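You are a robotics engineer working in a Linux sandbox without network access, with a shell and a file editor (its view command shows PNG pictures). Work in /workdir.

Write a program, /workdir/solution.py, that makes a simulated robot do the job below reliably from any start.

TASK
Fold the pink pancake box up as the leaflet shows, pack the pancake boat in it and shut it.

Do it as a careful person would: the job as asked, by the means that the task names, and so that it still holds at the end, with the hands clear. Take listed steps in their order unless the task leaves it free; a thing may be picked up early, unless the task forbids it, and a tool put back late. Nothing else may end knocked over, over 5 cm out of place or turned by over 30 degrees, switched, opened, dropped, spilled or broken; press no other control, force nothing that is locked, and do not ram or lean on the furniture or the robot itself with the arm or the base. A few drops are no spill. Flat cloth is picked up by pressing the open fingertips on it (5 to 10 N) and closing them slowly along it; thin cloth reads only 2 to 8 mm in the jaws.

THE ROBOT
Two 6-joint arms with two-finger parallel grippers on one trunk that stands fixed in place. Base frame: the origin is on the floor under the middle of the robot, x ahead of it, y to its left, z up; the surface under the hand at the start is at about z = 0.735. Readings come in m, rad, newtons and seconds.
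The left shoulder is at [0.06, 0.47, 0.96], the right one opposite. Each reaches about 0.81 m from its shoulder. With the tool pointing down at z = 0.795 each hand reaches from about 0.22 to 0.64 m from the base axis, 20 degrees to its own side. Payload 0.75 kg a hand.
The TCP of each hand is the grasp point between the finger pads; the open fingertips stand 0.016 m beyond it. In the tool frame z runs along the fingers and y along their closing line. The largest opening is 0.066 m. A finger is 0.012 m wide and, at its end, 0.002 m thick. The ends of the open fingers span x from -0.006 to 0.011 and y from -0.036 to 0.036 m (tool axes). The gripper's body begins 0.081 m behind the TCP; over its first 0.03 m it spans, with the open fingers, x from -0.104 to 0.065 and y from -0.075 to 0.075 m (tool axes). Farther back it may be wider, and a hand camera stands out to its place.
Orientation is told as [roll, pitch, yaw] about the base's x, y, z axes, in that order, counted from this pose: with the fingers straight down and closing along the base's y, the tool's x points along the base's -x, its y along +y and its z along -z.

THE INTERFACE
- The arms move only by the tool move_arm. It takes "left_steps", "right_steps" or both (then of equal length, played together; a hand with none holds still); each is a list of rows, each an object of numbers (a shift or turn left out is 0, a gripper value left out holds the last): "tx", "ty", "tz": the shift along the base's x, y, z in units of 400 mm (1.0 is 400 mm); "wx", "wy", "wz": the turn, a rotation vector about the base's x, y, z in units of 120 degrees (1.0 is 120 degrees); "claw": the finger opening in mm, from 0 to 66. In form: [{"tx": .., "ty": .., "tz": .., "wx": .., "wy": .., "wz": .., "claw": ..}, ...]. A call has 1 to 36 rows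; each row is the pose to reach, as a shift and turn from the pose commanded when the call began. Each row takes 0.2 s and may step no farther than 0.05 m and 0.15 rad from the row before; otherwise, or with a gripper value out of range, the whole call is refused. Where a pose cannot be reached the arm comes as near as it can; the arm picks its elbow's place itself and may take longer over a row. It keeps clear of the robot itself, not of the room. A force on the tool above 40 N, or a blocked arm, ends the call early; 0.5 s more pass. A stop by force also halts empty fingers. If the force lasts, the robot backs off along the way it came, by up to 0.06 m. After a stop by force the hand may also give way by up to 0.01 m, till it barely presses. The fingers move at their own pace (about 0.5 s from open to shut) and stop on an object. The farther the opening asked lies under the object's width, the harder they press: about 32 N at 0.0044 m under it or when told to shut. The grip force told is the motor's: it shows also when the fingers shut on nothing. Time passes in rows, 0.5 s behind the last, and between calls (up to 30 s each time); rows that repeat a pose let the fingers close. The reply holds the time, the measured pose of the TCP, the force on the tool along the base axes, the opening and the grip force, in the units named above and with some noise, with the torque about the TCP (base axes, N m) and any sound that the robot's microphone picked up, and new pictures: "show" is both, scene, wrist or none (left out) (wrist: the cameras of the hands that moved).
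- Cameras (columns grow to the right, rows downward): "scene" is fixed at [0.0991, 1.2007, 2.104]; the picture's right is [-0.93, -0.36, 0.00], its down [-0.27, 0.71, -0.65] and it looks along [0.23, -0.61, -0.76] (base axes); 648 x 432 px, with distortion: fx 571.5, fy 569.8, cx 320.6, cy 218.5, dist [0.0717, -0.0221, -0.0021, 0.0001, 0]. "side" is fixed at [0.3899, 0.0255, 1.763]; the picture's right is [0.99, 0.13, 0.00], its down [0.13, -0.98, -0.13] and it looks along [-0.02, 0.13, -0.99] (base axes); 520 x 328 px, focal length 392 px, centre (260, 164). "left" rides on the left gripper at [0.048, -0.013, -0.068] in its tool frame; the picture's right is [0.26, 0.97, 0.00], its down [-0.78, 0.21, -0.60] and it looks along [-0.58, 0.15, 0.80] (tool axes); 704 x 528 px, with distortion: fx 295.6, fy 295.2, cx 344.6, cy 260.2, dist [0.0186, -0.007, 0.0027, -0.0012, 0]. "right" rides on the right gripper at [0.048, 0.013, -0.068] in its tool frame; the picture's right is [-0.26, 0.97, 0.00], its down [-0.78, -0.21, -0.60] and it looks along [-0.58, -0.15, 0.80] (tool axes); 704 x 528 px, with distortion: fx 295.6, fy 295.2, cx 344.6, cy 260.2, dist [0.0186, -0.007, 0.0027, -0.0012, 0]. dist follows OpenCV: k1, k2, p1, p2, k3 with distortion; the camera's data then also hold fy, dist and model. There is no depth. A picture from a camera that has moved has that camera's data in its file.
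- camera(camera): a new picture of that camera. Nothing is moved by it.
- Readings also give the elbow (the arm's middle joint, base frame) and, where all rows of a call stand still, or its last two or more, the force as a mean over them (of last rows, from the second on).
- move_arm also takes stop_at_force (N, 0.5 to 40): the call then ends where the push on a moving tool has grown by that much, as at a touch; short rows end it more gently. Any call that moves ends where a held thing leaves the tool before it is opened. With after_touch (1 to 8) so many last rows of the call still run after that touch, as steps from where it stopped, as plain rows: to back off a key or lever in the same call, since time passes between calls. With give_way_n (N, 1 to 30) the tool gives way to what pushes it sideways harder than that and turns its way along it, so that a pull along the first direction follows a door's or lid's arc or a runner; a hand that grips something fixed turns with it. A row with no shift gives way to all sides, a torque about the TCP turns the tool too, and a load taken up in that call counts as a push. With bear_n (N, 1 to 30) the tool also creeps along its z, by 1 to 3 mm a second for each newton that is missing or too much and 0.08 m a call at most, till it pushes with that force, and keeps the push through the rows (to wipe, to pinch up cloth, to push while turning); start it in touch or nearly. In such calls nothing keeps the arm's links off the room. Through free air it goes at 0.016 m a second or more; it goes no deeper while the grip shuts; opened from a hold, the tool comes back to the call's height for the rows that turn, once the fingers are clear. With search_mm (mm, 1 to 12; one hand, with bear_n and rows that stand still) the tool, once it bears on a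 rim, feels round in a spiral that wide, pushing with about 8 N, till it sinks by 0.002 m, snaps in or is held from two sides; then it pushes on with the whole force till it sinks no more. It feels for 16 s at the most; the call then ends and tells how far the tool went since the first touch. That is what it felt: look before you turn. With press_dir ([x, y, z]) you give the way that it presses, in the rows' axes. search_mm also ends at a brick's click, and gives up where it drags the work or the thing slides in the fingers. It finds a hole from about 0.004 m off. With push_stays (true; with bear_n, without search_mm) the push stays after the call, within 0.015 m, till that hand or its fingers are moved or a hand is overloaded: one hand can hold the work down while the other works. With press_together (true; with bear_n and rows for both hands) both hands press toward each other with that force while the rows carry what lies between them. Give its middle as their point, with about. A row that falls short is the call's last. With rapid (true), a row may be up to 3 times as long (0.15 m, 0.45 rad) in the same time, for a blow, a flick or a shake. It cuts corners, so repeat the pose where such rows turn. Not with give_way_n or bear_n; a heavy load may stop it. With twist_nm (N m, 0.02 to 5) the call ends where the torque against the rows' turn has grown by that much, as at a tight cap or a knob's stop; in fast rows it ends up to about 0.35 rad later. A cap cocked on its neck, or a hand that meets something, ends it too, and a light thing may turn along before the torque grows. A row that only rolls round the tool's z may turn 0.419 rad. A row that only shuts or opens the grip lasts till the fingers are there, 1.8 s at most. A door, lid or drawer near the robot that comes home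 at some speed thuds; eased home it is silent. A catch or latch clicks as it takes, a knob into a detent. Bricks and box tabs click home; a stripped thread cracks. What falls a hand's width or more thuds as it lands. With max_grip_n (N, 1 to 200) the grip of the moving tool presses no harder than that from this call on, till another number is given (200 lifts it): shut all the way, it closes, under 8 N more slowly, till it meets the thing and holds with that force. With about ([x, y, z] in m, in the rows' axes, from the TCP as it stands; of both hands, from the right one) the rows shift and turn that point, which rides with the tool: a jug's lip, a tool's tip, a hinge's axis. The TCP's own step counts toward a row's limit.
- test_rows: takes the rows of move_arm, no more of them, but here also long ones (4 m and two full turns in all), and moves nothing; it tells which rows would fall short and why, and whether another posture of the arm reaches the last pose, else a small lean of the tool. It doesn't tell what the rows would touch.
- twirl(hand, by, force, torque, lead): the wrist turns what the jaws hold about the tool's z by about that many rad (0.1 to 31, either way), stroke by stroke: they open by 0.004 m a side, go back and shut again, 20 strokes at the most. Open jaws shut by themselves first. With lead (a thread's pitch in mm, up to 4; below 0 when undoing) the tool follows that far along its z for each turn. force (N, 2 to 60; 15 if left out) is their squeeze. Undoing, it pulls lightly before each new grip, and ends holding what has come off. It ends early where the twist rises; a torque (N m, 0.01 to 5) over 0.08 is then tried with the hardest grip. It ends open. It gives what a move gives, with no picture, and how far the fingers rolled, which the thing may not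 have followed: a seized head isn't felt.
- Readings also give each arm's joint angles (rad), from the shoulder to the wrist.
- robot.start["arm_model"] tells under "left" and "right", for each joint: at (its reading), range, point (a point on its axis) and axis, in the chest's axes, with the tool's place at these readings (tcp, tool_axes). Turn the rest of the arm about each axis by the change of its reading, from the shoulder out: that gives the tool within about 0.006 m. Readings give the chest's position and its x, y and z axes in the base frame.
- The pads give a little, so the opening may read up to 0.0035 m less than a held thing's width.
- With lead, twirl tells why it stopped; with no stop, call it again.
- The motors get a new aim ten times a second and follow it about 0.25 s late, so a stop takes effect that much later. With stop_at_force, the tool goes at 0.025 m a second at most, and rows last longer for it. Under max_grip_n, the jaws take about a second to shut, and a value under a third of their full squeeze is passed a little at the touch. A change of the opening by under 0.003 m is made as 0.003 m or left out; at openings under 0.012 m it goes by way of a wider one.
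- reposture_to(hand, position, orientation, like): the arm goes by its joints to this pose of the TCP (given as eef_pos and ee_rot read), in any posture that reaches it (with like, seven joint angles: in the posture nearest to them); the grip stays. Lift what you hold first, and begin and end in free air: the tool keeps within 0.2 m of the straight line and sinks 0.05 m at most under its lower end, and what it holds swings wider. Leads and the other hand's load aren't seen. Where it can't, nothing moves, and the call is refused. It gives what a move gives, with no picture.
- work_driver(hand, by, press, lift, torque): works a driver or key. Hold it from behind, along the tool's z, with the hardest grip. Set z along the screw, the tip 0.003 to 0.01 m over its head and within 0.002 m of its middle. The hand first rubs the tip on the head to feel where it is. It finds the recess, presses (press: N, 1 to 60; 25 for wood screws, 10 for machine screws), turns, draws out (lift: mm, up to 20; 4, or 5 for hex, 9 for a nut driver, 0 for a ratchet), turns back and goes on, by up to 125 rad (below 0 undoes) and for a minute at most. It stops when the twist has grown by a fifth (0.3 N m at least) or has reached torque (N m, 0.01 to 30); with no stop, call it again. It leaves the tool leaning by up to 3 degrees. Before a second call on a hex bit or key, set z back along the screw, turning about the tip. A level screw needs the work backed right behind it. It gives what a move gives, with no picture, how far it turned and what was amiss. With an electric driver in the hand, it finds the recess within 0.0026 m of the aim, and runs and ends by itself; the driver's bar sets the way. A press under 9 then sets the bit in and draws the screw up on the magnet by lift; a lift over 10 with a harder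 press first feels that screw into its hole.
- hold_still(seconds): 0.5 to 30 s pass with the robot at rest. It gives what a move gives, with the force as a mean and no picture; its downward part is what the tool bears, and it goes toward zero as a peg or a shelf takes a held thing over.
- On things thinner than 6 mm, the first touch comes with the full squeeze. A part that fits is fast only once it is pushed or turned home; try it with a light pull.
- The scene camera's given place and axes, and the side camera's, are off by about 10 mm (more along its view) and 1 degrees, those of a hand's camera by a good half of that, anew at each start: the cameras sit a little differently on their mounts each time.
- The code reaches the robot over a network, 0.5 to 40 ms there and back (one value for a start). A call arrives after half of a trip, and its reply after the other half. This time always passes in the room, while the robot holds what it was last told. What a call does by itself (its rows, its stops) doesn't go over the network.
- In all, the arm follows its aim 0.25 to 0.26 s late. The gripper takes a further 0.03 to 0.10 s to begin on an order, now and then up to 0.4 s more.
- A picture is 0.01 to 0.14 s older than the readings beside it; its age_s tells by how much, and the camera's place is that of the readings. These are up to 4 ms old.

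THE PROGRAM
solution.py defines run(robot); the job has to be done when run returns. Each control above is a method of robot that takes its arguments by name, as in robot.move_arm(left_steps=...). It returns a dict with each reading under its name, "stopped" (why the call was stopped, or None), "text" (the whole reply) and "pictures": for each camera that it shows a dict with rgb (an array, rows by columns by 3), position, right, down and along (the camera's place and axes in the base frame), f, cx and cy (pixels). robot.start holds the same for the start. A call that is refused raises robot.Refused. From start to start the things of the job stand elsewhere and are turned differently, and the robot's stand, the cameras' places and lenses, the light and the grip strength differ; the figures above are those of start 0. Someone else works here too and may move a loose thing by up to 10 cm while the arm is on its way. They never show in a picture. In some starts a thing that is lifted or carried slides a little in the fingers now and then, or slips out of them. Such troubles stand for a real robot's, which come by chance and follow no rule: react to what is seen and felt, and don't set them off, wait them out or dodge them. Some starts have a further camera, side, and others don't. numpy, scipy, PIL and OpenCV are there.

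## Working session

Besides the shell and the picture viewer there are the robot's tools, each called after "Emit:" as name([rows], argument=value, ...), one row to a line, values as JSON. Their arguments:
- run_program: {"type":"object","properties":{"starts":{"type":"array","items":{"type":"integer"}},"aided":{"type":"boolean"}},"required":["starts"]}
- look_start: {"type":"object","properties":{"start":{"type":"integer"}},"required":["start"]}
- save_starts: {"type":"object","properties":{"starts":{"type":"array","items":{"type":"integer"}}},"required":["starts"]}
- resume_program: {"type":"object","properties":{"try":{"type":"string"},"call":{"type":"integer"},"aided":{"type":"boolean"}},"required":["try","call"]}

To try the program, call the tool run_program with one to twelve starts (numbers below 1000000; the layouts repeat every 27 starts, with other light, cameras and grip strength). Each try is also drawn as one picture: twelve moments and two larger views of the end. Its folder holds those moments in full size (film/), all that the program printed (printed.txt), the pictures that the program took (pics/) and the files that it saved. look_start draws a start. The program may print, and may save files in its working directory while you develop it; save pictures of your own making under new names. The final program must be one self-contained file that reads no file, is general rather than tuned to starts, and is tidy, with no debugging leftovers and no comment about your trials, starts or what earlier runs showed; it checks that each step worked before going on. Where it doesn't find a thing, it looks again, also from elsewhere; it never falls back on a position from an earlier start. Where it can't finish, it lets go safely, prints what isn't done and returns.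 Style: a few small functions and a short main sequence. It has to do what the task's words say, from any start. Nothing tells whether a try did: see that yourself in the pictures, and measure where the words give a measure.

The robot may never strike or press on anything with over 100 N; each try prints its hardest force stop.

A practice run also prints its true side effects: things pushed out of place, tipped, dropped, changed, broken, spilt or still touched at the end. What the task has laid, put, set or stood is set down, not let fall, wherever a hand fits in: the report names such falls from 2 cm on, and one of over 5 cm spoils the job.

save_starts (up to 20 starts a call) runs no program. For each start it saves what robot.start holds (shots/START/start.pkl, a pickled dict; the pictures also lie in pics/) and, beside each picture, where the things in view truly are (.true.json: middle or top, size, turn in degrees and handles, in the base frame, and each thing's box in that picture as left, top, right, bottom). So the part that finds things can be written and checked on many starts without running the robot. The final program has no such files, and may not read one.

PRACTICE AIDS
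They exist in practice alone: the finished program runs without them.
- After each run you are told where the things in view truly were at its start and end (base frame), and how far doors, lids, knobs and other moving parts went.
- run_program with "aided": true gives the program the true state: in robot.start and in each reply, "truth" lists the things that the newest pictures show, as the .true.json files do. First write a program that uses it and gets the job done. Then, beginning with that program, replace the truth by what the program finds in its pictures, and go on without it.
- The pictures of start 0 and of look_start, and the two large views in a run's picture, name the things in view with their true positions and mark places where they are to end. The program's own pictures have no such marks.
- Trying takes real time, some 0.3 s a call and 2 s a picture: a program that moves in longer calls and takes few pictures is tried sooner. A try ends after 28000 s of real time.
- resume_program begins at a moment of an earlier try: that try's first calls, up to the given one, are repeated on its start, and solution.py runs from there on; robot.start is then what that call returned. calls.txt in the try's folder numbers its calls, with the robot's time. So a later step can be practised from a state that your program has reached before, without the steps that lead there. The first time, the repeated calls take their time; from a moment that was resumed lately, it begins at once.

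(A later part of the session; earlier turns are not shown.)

```bash
cd /workdir; ls; wc -l src/*
```

```text
__pycache__
lg.sh
lp.sh
mk.sh
pics
runs
shots
solution.py
src
start0
tmp
  260 src/core.py
   75 src/dev.py
    9 src/drag.py
    9 src/exp.py
  235 src/fold.py
  101 src/lid.py
  152 src/vision.py
  841 total
```

```bash
cd /workdir; cat src/core.py
```

```text
import cv2
import numpy as np
from scipy.ndimage import map_coordinates
from scipy.optimize import least_squares
from scipy.spatial.transform import Rotation

MM = 1e-3
DOWN = np.diag([-1.0, 1.0, -1.0])
TIP = np.array([3.4, 0.0, 16.0]) * MM
JOINTS = [0, 1, 3, 4, 5, 6]
SLACK = np.array([1, 1.2, 1.5, 4, 3, 6]) * MM
DROOP = np.array([0, -14.7, -8.7, 0, 0, 0]) * MM
DEAD_BAND = np.array([3.1, 11.8, 8.2, 2.2, 3, 2.8]) * MM
STIFFNESS = np.array([70, 240, 230, 30, 100, 10])


class Unfinished(Exception):
    """A step cannot be done."""


# ---------------------------------------------------------------- geometry

def rotation(vec):
    return cv2.Rodrigues(np.asarray(vec, float))[0]


def rotvec(R):
    return Rotation.from_matrix(R).as_rotvec()


def frame(R=np.eye(3), p=(0, 0, 0)):
    T = np.eye(4)
    T[:3, :3], T[:3, 3] = R, p
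    return T


def twist(x):
    return frame(rotation(x[:3]), x[3:6])


def hinge(axis, point, angle):
    R = rotation(np.multiply(axis, angle))
    return frame(R, point - R @ point)


def flat(x, y, yaw, z=0.0):
    return frame(rotation([0, 0, yaw]), [x, y, z])


def apply(T, points):
    return np.asarray(points) @ T[:3, :3].T + T[:3, 3]


def unit(v):
    return v / np.linalg.norm(v, axis=-1, keepdims=True)


def gap(A, B):
    """Shift and turn that lead from pose A to pose B."""
    return B[:3, 3] - A[:3, 3], rotvec(B[:3, :3] @ A[:3, :3].T)


inv = np.linalg.inv


# ---------------------------------------------------------------- arms

class Arm:
    """One arm. Poses are those of the point between the fingertips."""

    def __init__(self, name, start):
        model = start["arm_model"][name]
        chest = np.array(start["chest position"])
        self.name, self.side = name, 1 if name == "left" else -1
        self.axes = unit(np.array(model["axis"])[JOINTS])
        self.points = np.array(model["point"])[JOINTS] + chest
        self.limits = np.array(model["range"])[JOINTS]
        self.q0 = np.array(model["at"])[JOINTS]
        R = Rotation.from_matrix(np.transpose(model["tool_axes"])).as_matrix()
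        self.tip0 = frame(R, model["tcp"] + chest + R @ TIP)
        self.base, self.zero = np.eye(4), np.zeros(6)
        self.read(start)
        self.mount = inv(self.chain(self.q)[0]) @ camera_pose(start["pictures"][name])
        self.aim = self.q.copy()
        self.way, self.trim, self.push = np.zeros(6), np.zeros(6), np.zeros(3)
        self.goal, self.claw = self.pose(), 66.0

    def chain(self, q):
        T, axes, points = np.eye(4), [], []
        for axis, point, angle in zip(self.axes, self.points, q - self.q0):
            axes.append(T[:3, :3] @ axis)
            points.append(apply(T, point))
            T = T @ hinge(axis, point, angle)
        T = T @ self.tip0
        return T, np.hstack([np.cross(axes, T[:3, 3] - points), axes]).T

    def solve(self, goal, q):
        for _ in range(40):
            T, J = self.chain(q)
            miss = np.concatenate(gap(T, goal))
            if np.abs(miss).max() < 1e-5:
                return q
            step = np.linalg.solve(J.T @ J + 1e-6 * np.eye(6), J.T @ miss)
            q = q + step / max(1, np.abs(step).max() / 0.3)
        return None

    def read(self, reply):
        R = Rotation.from_euler("xyz", reply[self.name + "_ee_rot"]).as_matrix() @ DOWN
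        q = np.array(reply[self.name + "_joint angles"])[JOINTS]
        exact = self.solve(frame(R, reply[self.name + "_eef_pos"] + R @ TIP), q)
        self.q = q if exact is None else exact
        self.width = reply[self.name + "_width"]
        self.force = np.array(reply[self.name + "_wrist_force"])

    def pose(self, q=None):
        return self.base @ self.chain((self.q if q is None else q) + self.zero)[0]

    def joints(self, goal, near):
        q = self.solve(inv(self.base) @ goal, near + self.zero)
        if q is None or np.any(q - self.zero < self.limits[:, 0] + 0.03) or np.any(q - self.zero > self.limits[:, 1] - 0.03):
            raise Unfinished(f"the {self.name} hand cannot reach {goal[:3, 3].round(3)}")
        return q - self.zero

    def lag(self, q):
        """How far the aim must lead the sticky, soft joints to hold them at q with the wanted push."""
        T, J = self.chain(q)
        lever = J[2] + np.cross(J[3:].T, -0.16 * T[:3, 2])[:, 2]
        load = np.array([1, lever[1] / -0.4, lever[2] / -0.265, 1, 1, 1])
        return load * (DROOP + DEAD_BAND * self.way) + J[:3].T @ self.push / STIFFNESS

    def lead(self, path):
        """Joint aims and openings that follow a path of (pose, push, claw)."""
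        last = q = self.joints(self.goal, self.q) if self.push.any() else self.q
        aims = []
        for self.goal, self.push, self.claw in path:
            wanted = self.joints(self.goal, last)
            moving = np.abs(wanted - q) > SLACK
            self.way = np.where(moving, np.sign(wanted - q), self.way)
            self.trim = self.trim * np.exp(-np.abs(wanted - last) / 0.1)
            q, last = np.where(moving, wanted, q), wanted
            aims.append((wanted + self.lag(wanted) + self.trim, self.claw))
        return aims

    def learn(self, before):
        """Trim the aims by how far the joints really trail them."""
        surprise = self.aim - self.q - self.lag(self.q) - self.trim
        telling = ((self.q - before) * self.way > MM) | (surprise * self.way > 0)
        self.trim = np.clip(self.trim + 0.8 * surprise * telling, -0.015, 0.015)

    def rows(self, aims):
        tcp = frame(p=-TIP)
        first, rows = self.chain(self.aim)[0] @ tcp, []
        for aim, claw in aims:
            shift, turn = gap(first, self.chain(aim)[0] @ tcp)
            values = np.r_[shift / 0.4, turn / np.radians(120), claw]
            rows.append(dict(zip(("tx", "ty", "tz", "wx", "wy", "wz", "claw"), values.tolist())))
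        return rows


def blend(A, B, k):
    shift, turn = gap(A, B)
    return frame(rotation(turn * k) @ A[:3, :3], A[:3, 3] + shift * k)


def at(pose, push=(0, 0, 0), claw=None):
    """A waypoint: the pose, the force to push with there, and the opening in mm (as before if left out)."""
    return pose if isinstance(pose, tuple) else (pose, np.array(push, float), claw)


def trace(arm, waypoints, speed):
    """Rows through waypoints, at most `speed` mm apart and easing into the last."""
    path = [(arm.goal, arm.push, arm.claw)]
    for n, point in enumerate(waypoints, 1 - len(waypoints)):
        (A, a, c), (B, b, d) = path[-1], at(point)
        d = c if d is None else d
        shift, turn = map(np.linalg.norm, gap(A, B))
        count = int(np.ceil(max(shift / MM / speed, turn / min(0.1, 0.012 * speed), np.linalg.norm(b - a) / 4, abs(d - c) / 20, 1e-6)))
        steps = np.arange(1.0, count + 1)
        if n == 0 and shift / count > 6 * MM:
            steps = np.r_[steps[:-1], count - 0.4, count - 0.12, count]
        path += [(blend(A, B, k), a + (b - a) * k, c + (d - c) * k) for k in steps / count]
    return path[1:]


class Rig:
    """Both arms and their cameras."""

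    def __init__(self, robot):
        self.robot, self.reply = robot, robot.start
        self.arms = self.left, self.right = Arm("left", robot.start), Arm("right", robot.start)

    def other(self, arm):
        return self.right if arm is self.left else self.left

    def sync(self, arm, q):
        """Go to joint angles by an absolute order, from which later shifts are counted."""
        tcp = arm.chain(q)[0] @ frame(p=-TIP)
        self.reply = self.robot.reposture_to(hand=arm.name, position=tcp[:3, 3].tolist(), like=np.insert(q, 2, 0).tolist(),
                                             orientation=Rotation.from_matrix(tcp[:3, :3] @ DOWN).as_euler("xyz").tolist())
        arm.read(self.reply)
        arm.aim, arm.goal, arm.way, arm.push = q.copy(), arm.pose(), np.zeros(6), np.zeros(3)

    def play(self, aims, **options):
        """Send joint aims, 36 rows a call."""
        count = max(len(a) for a in aims.values())
        for k in range(0, count, 36):
            rows = range(k, min(k + 36, count))
            part = {arm: [a[min(i, len(a) - 1)] for i in rows] for arm, a in aims.items()}
            steps = {arm.name + "_steps": arm.rows(a) for arm, a in part.items()}
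            self.reply = self.robot.move_arm(**steps, **options)
            for arm in self.arms:
                arm.read(self.reply)
            for arm, a in part.items():
                arm.aim = a[-1][0]
            if self.reply["stopped"] or any("out of reach" in key for key in self.reply):
                say('STOPPED',self.reply["stopped"],[v for k,v in self.reply.items() if "out of reach" in k])
                for arm in part:
                    self.sync(arm, arm.q + DROOP)
                return False
        return True

    def move(self, paths, speed=25, free=True, **options):
        """Lead hands through waypoints, at most `speed` mm a row."""
        aims = {arm: arm.lead(trace(arm, waypoints, speed)) for arm, waypoints in paths.items()}
        before = {arm: arm.q for arm in paths}
        done = self.play(aims, **options)
        for arm in paths:
            if done and free and not arm.push.any():
                arm.learn(before[arm])
        return done

    def settle(self, arms, tolerance=1.2, tries=3):
        """Creep until the fingertips are where they should be."""
        for _ in range(tries):
            off = [arm for arm in arms if np.linalg.norm(gap(arm.pose(), arm.goal)[0]) > tolerance * MM]
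            if not off:
                return
            self.move({arm: [arm.goal] for arm in off})

    def grip(self, arm, claw, **options):
        arm.claw = claw
        return self.play({arm: [(arm.aim, claw)] * 3}, **options)

    def look(self, camera):
        self.reply_look = self.robot.camera(camera=camera)
        return self.reply_look["pictures"][camera]


def hand(u, v, z, spin=0, lean=0, toward=0):
    """Fingertip pose from mm and degrees: the wrist leans toward the heading `toward`."""
    a, b = np.radians(toward), np.radians(lean)
    R = rotation([-np.sin(a) * b, np.cos(a) * b, 0]) @ rotation([0, 0, np.radians(spin)]) @ DOWN
    return frame(R, np.array([u, v, z]) * MM)


def finger(pose, side, claw):
    """Hand pose that puts the inner edge of one fingertip (side +1 or -1 along the tool's y) at `pose`."""
    return pose @ frame(p=[0, -side * claw / 2 * MM, 0])
```

```bash
cd /workdir; cat src/fold.py src/lid.py
```

```text
# ---------------------------------------------------------------- folding

UP = np.array([0.0, 0.0, 1.0])


def heading(angle):
    return np.array([np.cos(np.radians(angle)), np.sin(np.radians(angle)), 0])


class Crease:
    """A level crease through (u, v); its flap reaches `length` mm toward the heading `out`."""

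    def __init__(self, u, v, out, length, stiffness, spin=0):
        self.point, self.out, self.length, self.stiffness, self.spin = np.array([u, v, 1.0]), out, length, stiffness, spin
        self.way = heading(out)

    def along(self, angle):
        return self.way * np.cos(np.radians(angle)) + UP * np.sin(np.radians(angle))

    def spring(self, radius, angle):
        """The force that holds the flap at this angle."""
        return self.stiffness / MM * min(np.radians(angle), 0.42 * np.radians(angle) + 0.1) / radius * self.along(angle + 90)

    def pad(self, radius, angle, lean, claw):
        """Pose with the tip of the outer finger on the flap."""
        pose = hand(*(self.point + radius * self.along(angle)), self.spin, lean, self.out)
        return finger(pose, np.sign(pose[:3, 1] @ self.way), claw)


def raised(pose, height):
    return frame(p=[0, 0, height * MM]) @ pose


def lifted(pose, height):
    return raised(pose, max(0, height - pose[2, 3] / MM))


def placed(rig, waypoints):
    """Waypoints given in the box's frame, in the frame that the arms work in."""
    return [(rig.box @ pose, rig.box[:3, :3] @ push, claw) for pose, push, claw in map(at, waypoints)]


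def spin_of(arm, pose):
    return (arm.side * np.degrees(np.arctan2(-pose[0, 1], pose[1, 1])) + 241) % 360 - 241


def travel(rig, arm, pose, claw, height=85):
    """Go over the walls to a pose, rolling the way that the wrist allows."""
    pose = rig.box @ pose
    A, B = lifted(arm.goal, height), lifted(pose, height)
    turn = arm.side * np.radians(spin_of(arm, B) - spin_of(arm, A))
    half = [frame(rotation(UP * turn / 2) @ A[:3, :3], (A[:3, 3] + B[:3, 3]) / 2)] if abs(turn) > 2 else []
    rig.move({arm: [A, *half, at(B, claw=claw), pose]})
    rig.settle([arm])


def hold(rig, arm, pose, force=16, claw=0):
    """Pin the card to the table."""
    travel(rig, arm, raised(pose, 6), claw)
    rig.move({arm: placed(rig, [pose, at(pose, -force * UP)])}, speed=4)


def hold_floor(rig, arm, u=14):
    hold(rig, arm, mirrored(arm, u, 20, 4, 0, 30, 90), 22)


def leave(rig, arm, height=85):
    rig.move({arm: [arm.goal, lifted(arm.goal, height)]}, free=False)


def work(rig, arm, waypoints, speed):
    """Work on the card with one hand while the other braces against its pushes."""
    path = trace(arm, placed(rig, waypoints), speed)
    other = rig.other(arm)
    aims = {arm: arm.lead(path)}
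    if other.push[2] < -5:
        aims[other] = other.lead([(other.goal, np.r_[-0.7 * push[:2], other.push[2]], other.claw) for _, push, _ in path])
    return rig.play(aims)


def prise(rig, arm, crease, top=42, force=8, claw=50):
    """Bear on a flap's cut edge with one fingertip and lift it until the crease takes a set."""
    reach = crease.length

    def bear(angle):
        push = -force * crease.along(angle) + min(1.5, angle / 12) * crease.along(angle + 90)
        return at(crease.pad(reach - 1, angle, 5, claw), push)
    outside = crease.pad(reach + 3, 0, 5, claw)
    travel(rig, arm, raised(outside, 6), claw)
    work(rig, arm, [at(raised(outside, -1), -3 * UP), at(raised(crease.pad(reach - 1, 0, 5, claw), -1), -2 * UP - 3 * crease.way)] + [bear(a) for a in np.arange(0, top + 1, 3)] + [bear(top)] * 5, 2)
    state(rig,'  prised',['side'],both=True)
    work(rig, arm, [crease.pad(reach + 1, top, 5, claw), crease.pad(reach + 9, top - 5, 10, claw)], 4)


def overfold(rig, arm, crease, top, seconds, claw=64, lean=10):
    """Reach under a raised flap and lay it over."""
    reach, radius = crease.length, crease.length - 11
    path = [at(crease.pad(reach + 9, 20, lean, claw), claw=claw), crease.pad(reach + 6, 5, lean, claw), crease.pad(reach - 5, 6, lean, claw)]
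    arc = [at(crease.pad(radius, a, lean + a / 12, claw), crease.spring(radius, a)) for a in np.r_[np.arange(20, top, 12), top]]
    work(rig, arm, path + arc, 6)
    state(rig,'  over',['side'],both=True)
    rig.robot.hold_still(seconds=seconds)
    back = [crease.pad(radius, a, lean + a / 12, claw) for a in np.arange(top - 15, 60, -15)] + [crease.pad(reach + 20, 65, lean, claw)]
    work(rig, arm, back, 10)


def ear_grip(arm, wall, lean, h, s):
    return hand(*apply(hinge([0, -1, 0], np.array([59, 0, 1.5]), np.radians(wall)), [59 + h, 95 * arm.side, 1.5 + s]), 0, lean, 0)


def lift_front(rig, arm):
    """Rock the blank on its back crease, slip a finger under the front wall and bend that up."""
    other, back, front = rig.other(arm), Crease(59, 20 * -arm.side, 0, 58, 0.5), Crease(-59, 76 * arm.side, 180, 58, 0.5)

    def rocker(angle):
        return hand(*(back.point + 48 * back.along(angle) + 2.5 * UP), 0, 30, 90 * other.side)

    def ramp(angle, out=0):
        pose = hand(*(front.point + 46 * front.along(angle) + [0, out * arm.side, 0]), 0, 48, 90 * arm.side)
        return finger(pose, arm.side, 64)
    travel(rig, arm, ramp(4, 90), 64)
    travel(rig, other, rocker(48), 0)
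    work(rig, other, [rocker(21)], 4)
    state(rig,'  rocked',['side'])
    work(rig, arm, [ramp(4)], 10)
    state(rig,'  under',['side'])
    work(rig, other, [rocker(45)], 5)
    hold_floor(rig, other)
    work(rig, arm, [at(ramp(a), front.spring(46, a)) for a in range(5, 46, 5)], 4)
    state(rig,'  lifted',['side'],both=True)
    rig.robot.hold_still(seconds=3)
    work(rig, arm, [ramp(30), ramp(15), ramp(15, 90)], 10)


def about(axis, point, angle):
    return hinge(axis, np.array(point) * MM, np.radians(angle))


def hold_front(rig, arm):
    """Pinch the front wall and keep it leaning out a little, so that its ears swing clear of the floor."""
    pose = mirrored(arm, -59, 52, 32, -90, 28, 90)
    travel(rig, arm, pose @ frame(p=[0, 0, -0.045]), 36)
    work(rig, arm, [pose], 10)
    rig.grip(arm, 0)
    work(rig, arm, [at(about([0, 1, 0], [-59, 0, 1.5], -8) @ pose, -10 * UP)], 3)


def let_go(rig, arm, claw=36, back=50):
    """Open and draw the fingers back along themselves."""
    rig.move({arm: [arm.goal, at(arm.goal, claw=claw), arm.goal, arm.goal @ frame(p=[0, 0, -back * MM])]}, speed=12, free=False)


def turn_front_ear(rig, arm, width=10):
    """Lead the ear round with the inner finger, then squeeze it against the wall."""
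    tilt = about([0, 1, 0], [-59, 0, 1.5], -7)

    def peg(angle, claw):
        u, v = np.array([-59, 95]) + 32 * heading(90 - angle)[:2]
        return at(tilt @ mirrored(arm, u - claw / 2, v - 4, 34, -90, np.interp(angle, [-60, 90], [10, 28]), 90), claw=claw)
    travel(rig, arm, peg(-95, 0)[0], 0)
    work(rig, arm, [peg(a, np.clip(a + 30, 0, 48)) for a in range(-80, 41, 20)], 6)
    state(rig,'  led',['side'],both=True)
    work(rig, arm, [peg(a, 48) for a in range(60, 121, 20)], 6)
    state(rig,'  led',['side'])
    work(rig, arm, [peg(135, 30), peg(150, 20), peg(165, width)], 3)
    state(rig,'  squeezed',['side'],both=True)
    rig.robot.hold_still(seconds=7)
    work(rig, arm, [peg(150, 24), peg(120, 44), peg(95, 50), peg(65, 50)], 8)
    leave(rig, arm)


def raise_back(rig, arm, rest=28):
    """Take the back wall by its ear, stand it up and bear down on it."""
    def grip(angle):
        return about([0, -1, 0], [59, 0, 1.5], angle - 90) @ mirrored(arm, 19, 95, 31.5, -180, 38, 180)
    travel(rig, arm, grip(rest), 36, 90)
    rig.grip(arm, 0)
    state(rig,'  pinched',['side'],both=True)
    work(rig, arm, [at(grip(a), -np.interp(a, [30, 60, 90], [4, 13, 17]) * UP) for a in np.linspace(rest, 90, 9)], 4)


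def upright(arm, v, z, lean, claw):
    """Hand pose for the side flap with the inner fingertip at (v, z); the camera keeps off the lid."""
    pose = about([0, 1, 0], [-25, 0, z], -14) @ mirrored(arm, -25, v, z, 0, lean, 90)
    return at(finger(pose, -arm.side, claw), claw=claw)


def lift_side(rig, arm):
    prise(rig, arm, Crease(-10, 160 * arm.side, 90 * arm.side, 58.5, 0.06))
    state(rig,'  free',['side'])
    side = Crease(-10, 98.2 * arm.side, 90 * arm.side, 120, 0.13)
    path = [at(side.pad(135, 8, 30, 50), claw=50), side.pad(128, 2, 30, 50), side.pad(110, 2, 30, 50)]
    work(rig, arm, path + [at(side.pad(np.interp(a, [0, 60], [110, 92]), a, 35, 50), side.spring(100, a)) for a in range(8, 65, 8)], 6)
    state(rig,'  lifted',['side'],both=True)
    rig.robot.hold_still(seconds=3)
    work(rig, arm, [side.pad(95, 45, 35, 50), side.pad(100, 25, 35, 50), side.pad(150, 20, 35, 50)], 10)
    state(rig,'  free',['side'])


ROLL = [(175, 66, 50, 66), (150, 78, 55, 66), (125, 90, 55, 66), (98, 95, 55, 66), (75, 97, 55, 66), (58, 88, 50, 66),
        (50, 72, 38, 63.5), (48, 60, 26, 58), (54, 48, 12, 47), (61, 38, 3, 39), (66, 27, 0, 34), (68, 20, 0, 32), (71, 14, 0, 29)]


def roll_side(rig, arm):
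    """Stand the outer wall up, roll the inner wall down over the ears and press its tabs home."""
    work(rig, arm, [upright(arm, 215, 66, 50, 66)], 15)
    rig.settle([arm])
    work(rig, arm, [upright(arm, *step) for step in ROLL], 5)
    state(rig,'  rolled %.1f'%(arm.width/MM),['side'],both=True)
    work(rig, arm, [upright(arm, 82, 14, 0, 18), upright(arm, 88, 14, 0, 12)], 3)
    rig.grip(arm, 0)
    state(rig,'  squeezed %.1f'%(arm.width/MM),['side'])
    work(rig, arm, [at(upright(arm, 94, 14, 0, 0)[0], -4 * UP)], 2)
    rig.grip(arm, 0, max_grip_n=7)
    rig.robot.hold_still(seconds=1)
    state(rig,'  light %.1f'%(arm.width/MM),['side'])
    rig.grip(arm, 14, max_grip_n=200)
    let_go(rig, arm, 24, 58)
    state(rig,'  free',['side'])
    top = upright(arm, 92.5, 61, 0, 0)[0]
    travel(rig, arm, raised(top, 7), 0, 70)
    work(rig, arm, [at(top, -15 * UP)], 2)
    state(rig,'  pressed',['side'])
    work(rig, arm, [top, raised(top, 15)], 5)


def hold_side(rig, arm):
    """Pinch a finished side wall and bear down on it."""
    pose = upright(arm, 95, 25, 0, 0)[0]
    travel(rig, arm, pose @ frame(p=[0, 0, -0.045]), 30, 70)
    work(rig, arm, [pose], 10)
    rig.grip(arm, 0)
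    work(rig, arm, [at(pose, -15 * UP)], 3)


# ---------------------------------------------------------------- boat and lid

def lid_frame(angle):
    """Turns what is given for the upright lid to where it is when shut by `angle`."""
    return about([0, -1, 0], [59, 0, 59.6], angle)


def set_lid_back(rig, arm):
    """Bend the lid back so that the hand has room over the box."""
    def touch(angle):
        return mirrored(arm, *apply(lid_frame(angle), np.array([52, 50, 163]) * MM) / MM, 0, 28, 170)
    travel(rig, arm, touch(12), 0, 150)
    work(rig, arm, [touch(-10), touch(-25), at(touch(-45), [2, 0, -1])], 6)
    state(rig,'  back',['side'],both=True)
    rig.robot.hold_still(seconds=5)
    work(rig, arm, [touch(-15), touch(12)], 10)


def pack(rig, arm, boat):
    yaw = np.degrees(np.arctan2(boat[1, 0], boat[0, 0])) % 180
    grip = hand(*boat[:2, 3] / MM, 10, yaw)
    travel(rig, arm, inv(rig.box) @ raised(grip, 40), 66, 110)
    rig.move({arm: [grip]}, speed=8)
    rig.settle([arm])
    rig.grip(arm, 0, max_grip_n=5)
    rig.robot.hold_still(seconds=1)
    state(rig,'  gripped %.1f %.1f'%(arm.width/MM,rig.reply[arm.name+'_gripper_force']),[arm.name],both=True)
    rig.move({arm: [raised(grip, 85)]}, speed=12)
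    state(rig,'  lifted %.1f'%(arm.width/MM),[arm.name])
    say([t for t in rig.reply_look['truth'] if 'boat' in t['name']])
    down = hand(13, -5, 18.5, 90, 12, 180)
    rig.move({arm: placed(rig, [hand(-10, -265, 100, 90, 12, 180), hand(3, -5, 100, 90, 12, 180), raised(down, 45)])}, speed=15)
    rig.settle([arm])
    state(rig,'  over %.1f'%(arm.width/MM),[arm.name,'side'])
    rig.move({arm: placed(rig, [down])}, speed=5)
    rig.settle([arm])
    state(rig,'  down %.1f'%(arm.width/MM),[arm.name,'side','scene'])
    say([t for t in rig.reply_look['truth'] if 'boat' in t['name']])
    rig.grip(arm, 58, max_grip_n=200)
    rig.move({arm: placed(rig, [raised(down, 25), hand(0, -5, 100, 90, 12, 180), hand(-40, -150, 110, 90, 12, 180)])}, speed=12)


def hold_rim(rig, arm):
    """Bear down on the top of a side wall, clear of the lid and its wings."""
    pose = mirrored(arm, -10, 94.5, 62, 0, 38, 90)
    travel(rig, arm, raised(pose, 6), 0, 90)
    rig.move({arm: placed(rig, [pose, at(pose, [0, -2 * arm.side, -16])])}, speed=4)


def straddle(corner, first, second, near, far, along, tilt):
    """Waypoint with one fingertip on each of two panels that leave a crease at `corner` in the ways `first` and `second`.

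    The tips lie `near` and `far` mm from the crease, and the wrist is tilted from over the crease toward `along`."""
    tips = [corner + a * d + 1.5 * unit(a * (a @ b) - b) for a, b, d in ((first, second, near), (second, first, far))]
    y, middle = unit(tips[1] - tips[0]), (tips[0] + tips[1]) / 2
    out = unit(corner - middle - y * (y @ (corner - middle)))
    z = -out * np.cos(np.radians(tilt)) - along * np.sin(np.radians(tilt))
    y = y * -np.sign(np.cross(y, z)[2])
    return frame(np.transpose([np.cross(y, z), y, z]), middle * MM), min(66, np.linalg.norm(tips[1] - tips[0]))


def hold_middle(rig, arm):
    """Pinch the front wall near its middle and bear down on it."""
    pose = mirrored(arm, -59, 18, 32, -90, 25, 90)
    travel(rig, arm, pose @ frame(p=[0, 0, -0.045]), 30)
    work(rig, arm, [pose], 10)
    rig.grip(arm, 0)
    work(rig, arm, [at(pose, -14 * UP)], 3)


def fold_wing(rig, arm, lid):
    """Swing the wing in by a pinch, then squeeze it against the lid."""
    def pinch(angle):
        return lid_frame(lid) @ about(arm.side * UP, [59, 86.9 * arm.side, 0], angle) @ mirrored(arm, 59, 117, 138, -90, 15, 90)

    def squeeze(angle, room=0):
        pose, claw = straddle(np.array([59, 86.9 * arm.side, 126]), heading(arm.side * (90 + angle)), heading(-90 * arm.side), 31, 31, UP, 50)
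        return at(lid_frame(lid) @ pose, claw=min(66, claw + room))
    back = frame(p=[0, 0, -0.035])
    travel(rig, arm, pinch(0) @ back, 60, 170)
    work(rig, arm, [pinch(0)], 10)
    rig.grip(arm, 0)
    state(rig,'  pinched',['side'])
    work(rig, arm, [pinch(a) for a in range(15, 106, 15)], 8)
    state(rig,'  swung',['side'],both=True)
    rig.robot.hold_still(seconds=4)
    work(rig, arm, [pinch(a) for a in (90, 75, 62)], 8)
    let_go(rig, arm, 30, 40)
    state(rig,'  free',['side'])
    pose, _, claw = squeeze(55, 12)
    work(rig, arm, [at(pose @ back, claw=claw), pose], 12)
    state(rig,'  astride',['side'])
    work(rig, arm, [squeeze(a) for a in range(60, 121, 15)], 5)
    state(rig,'  led',['side'],both=True)
    work(rig, arm, [squeeze(a) for a in range(130, 171, 10)], 4)
    state(rig,'  squeezed %.1f'%(arm.width/MM),['side','scene'],both=True)
    rig.robot.hold_still(seconds=7)
    work(rig, arm, [squeeze(150), squeeze(120, 4), squeeze(95, 12)], 8)
    let_go(rig, arm, 60, 55)
```

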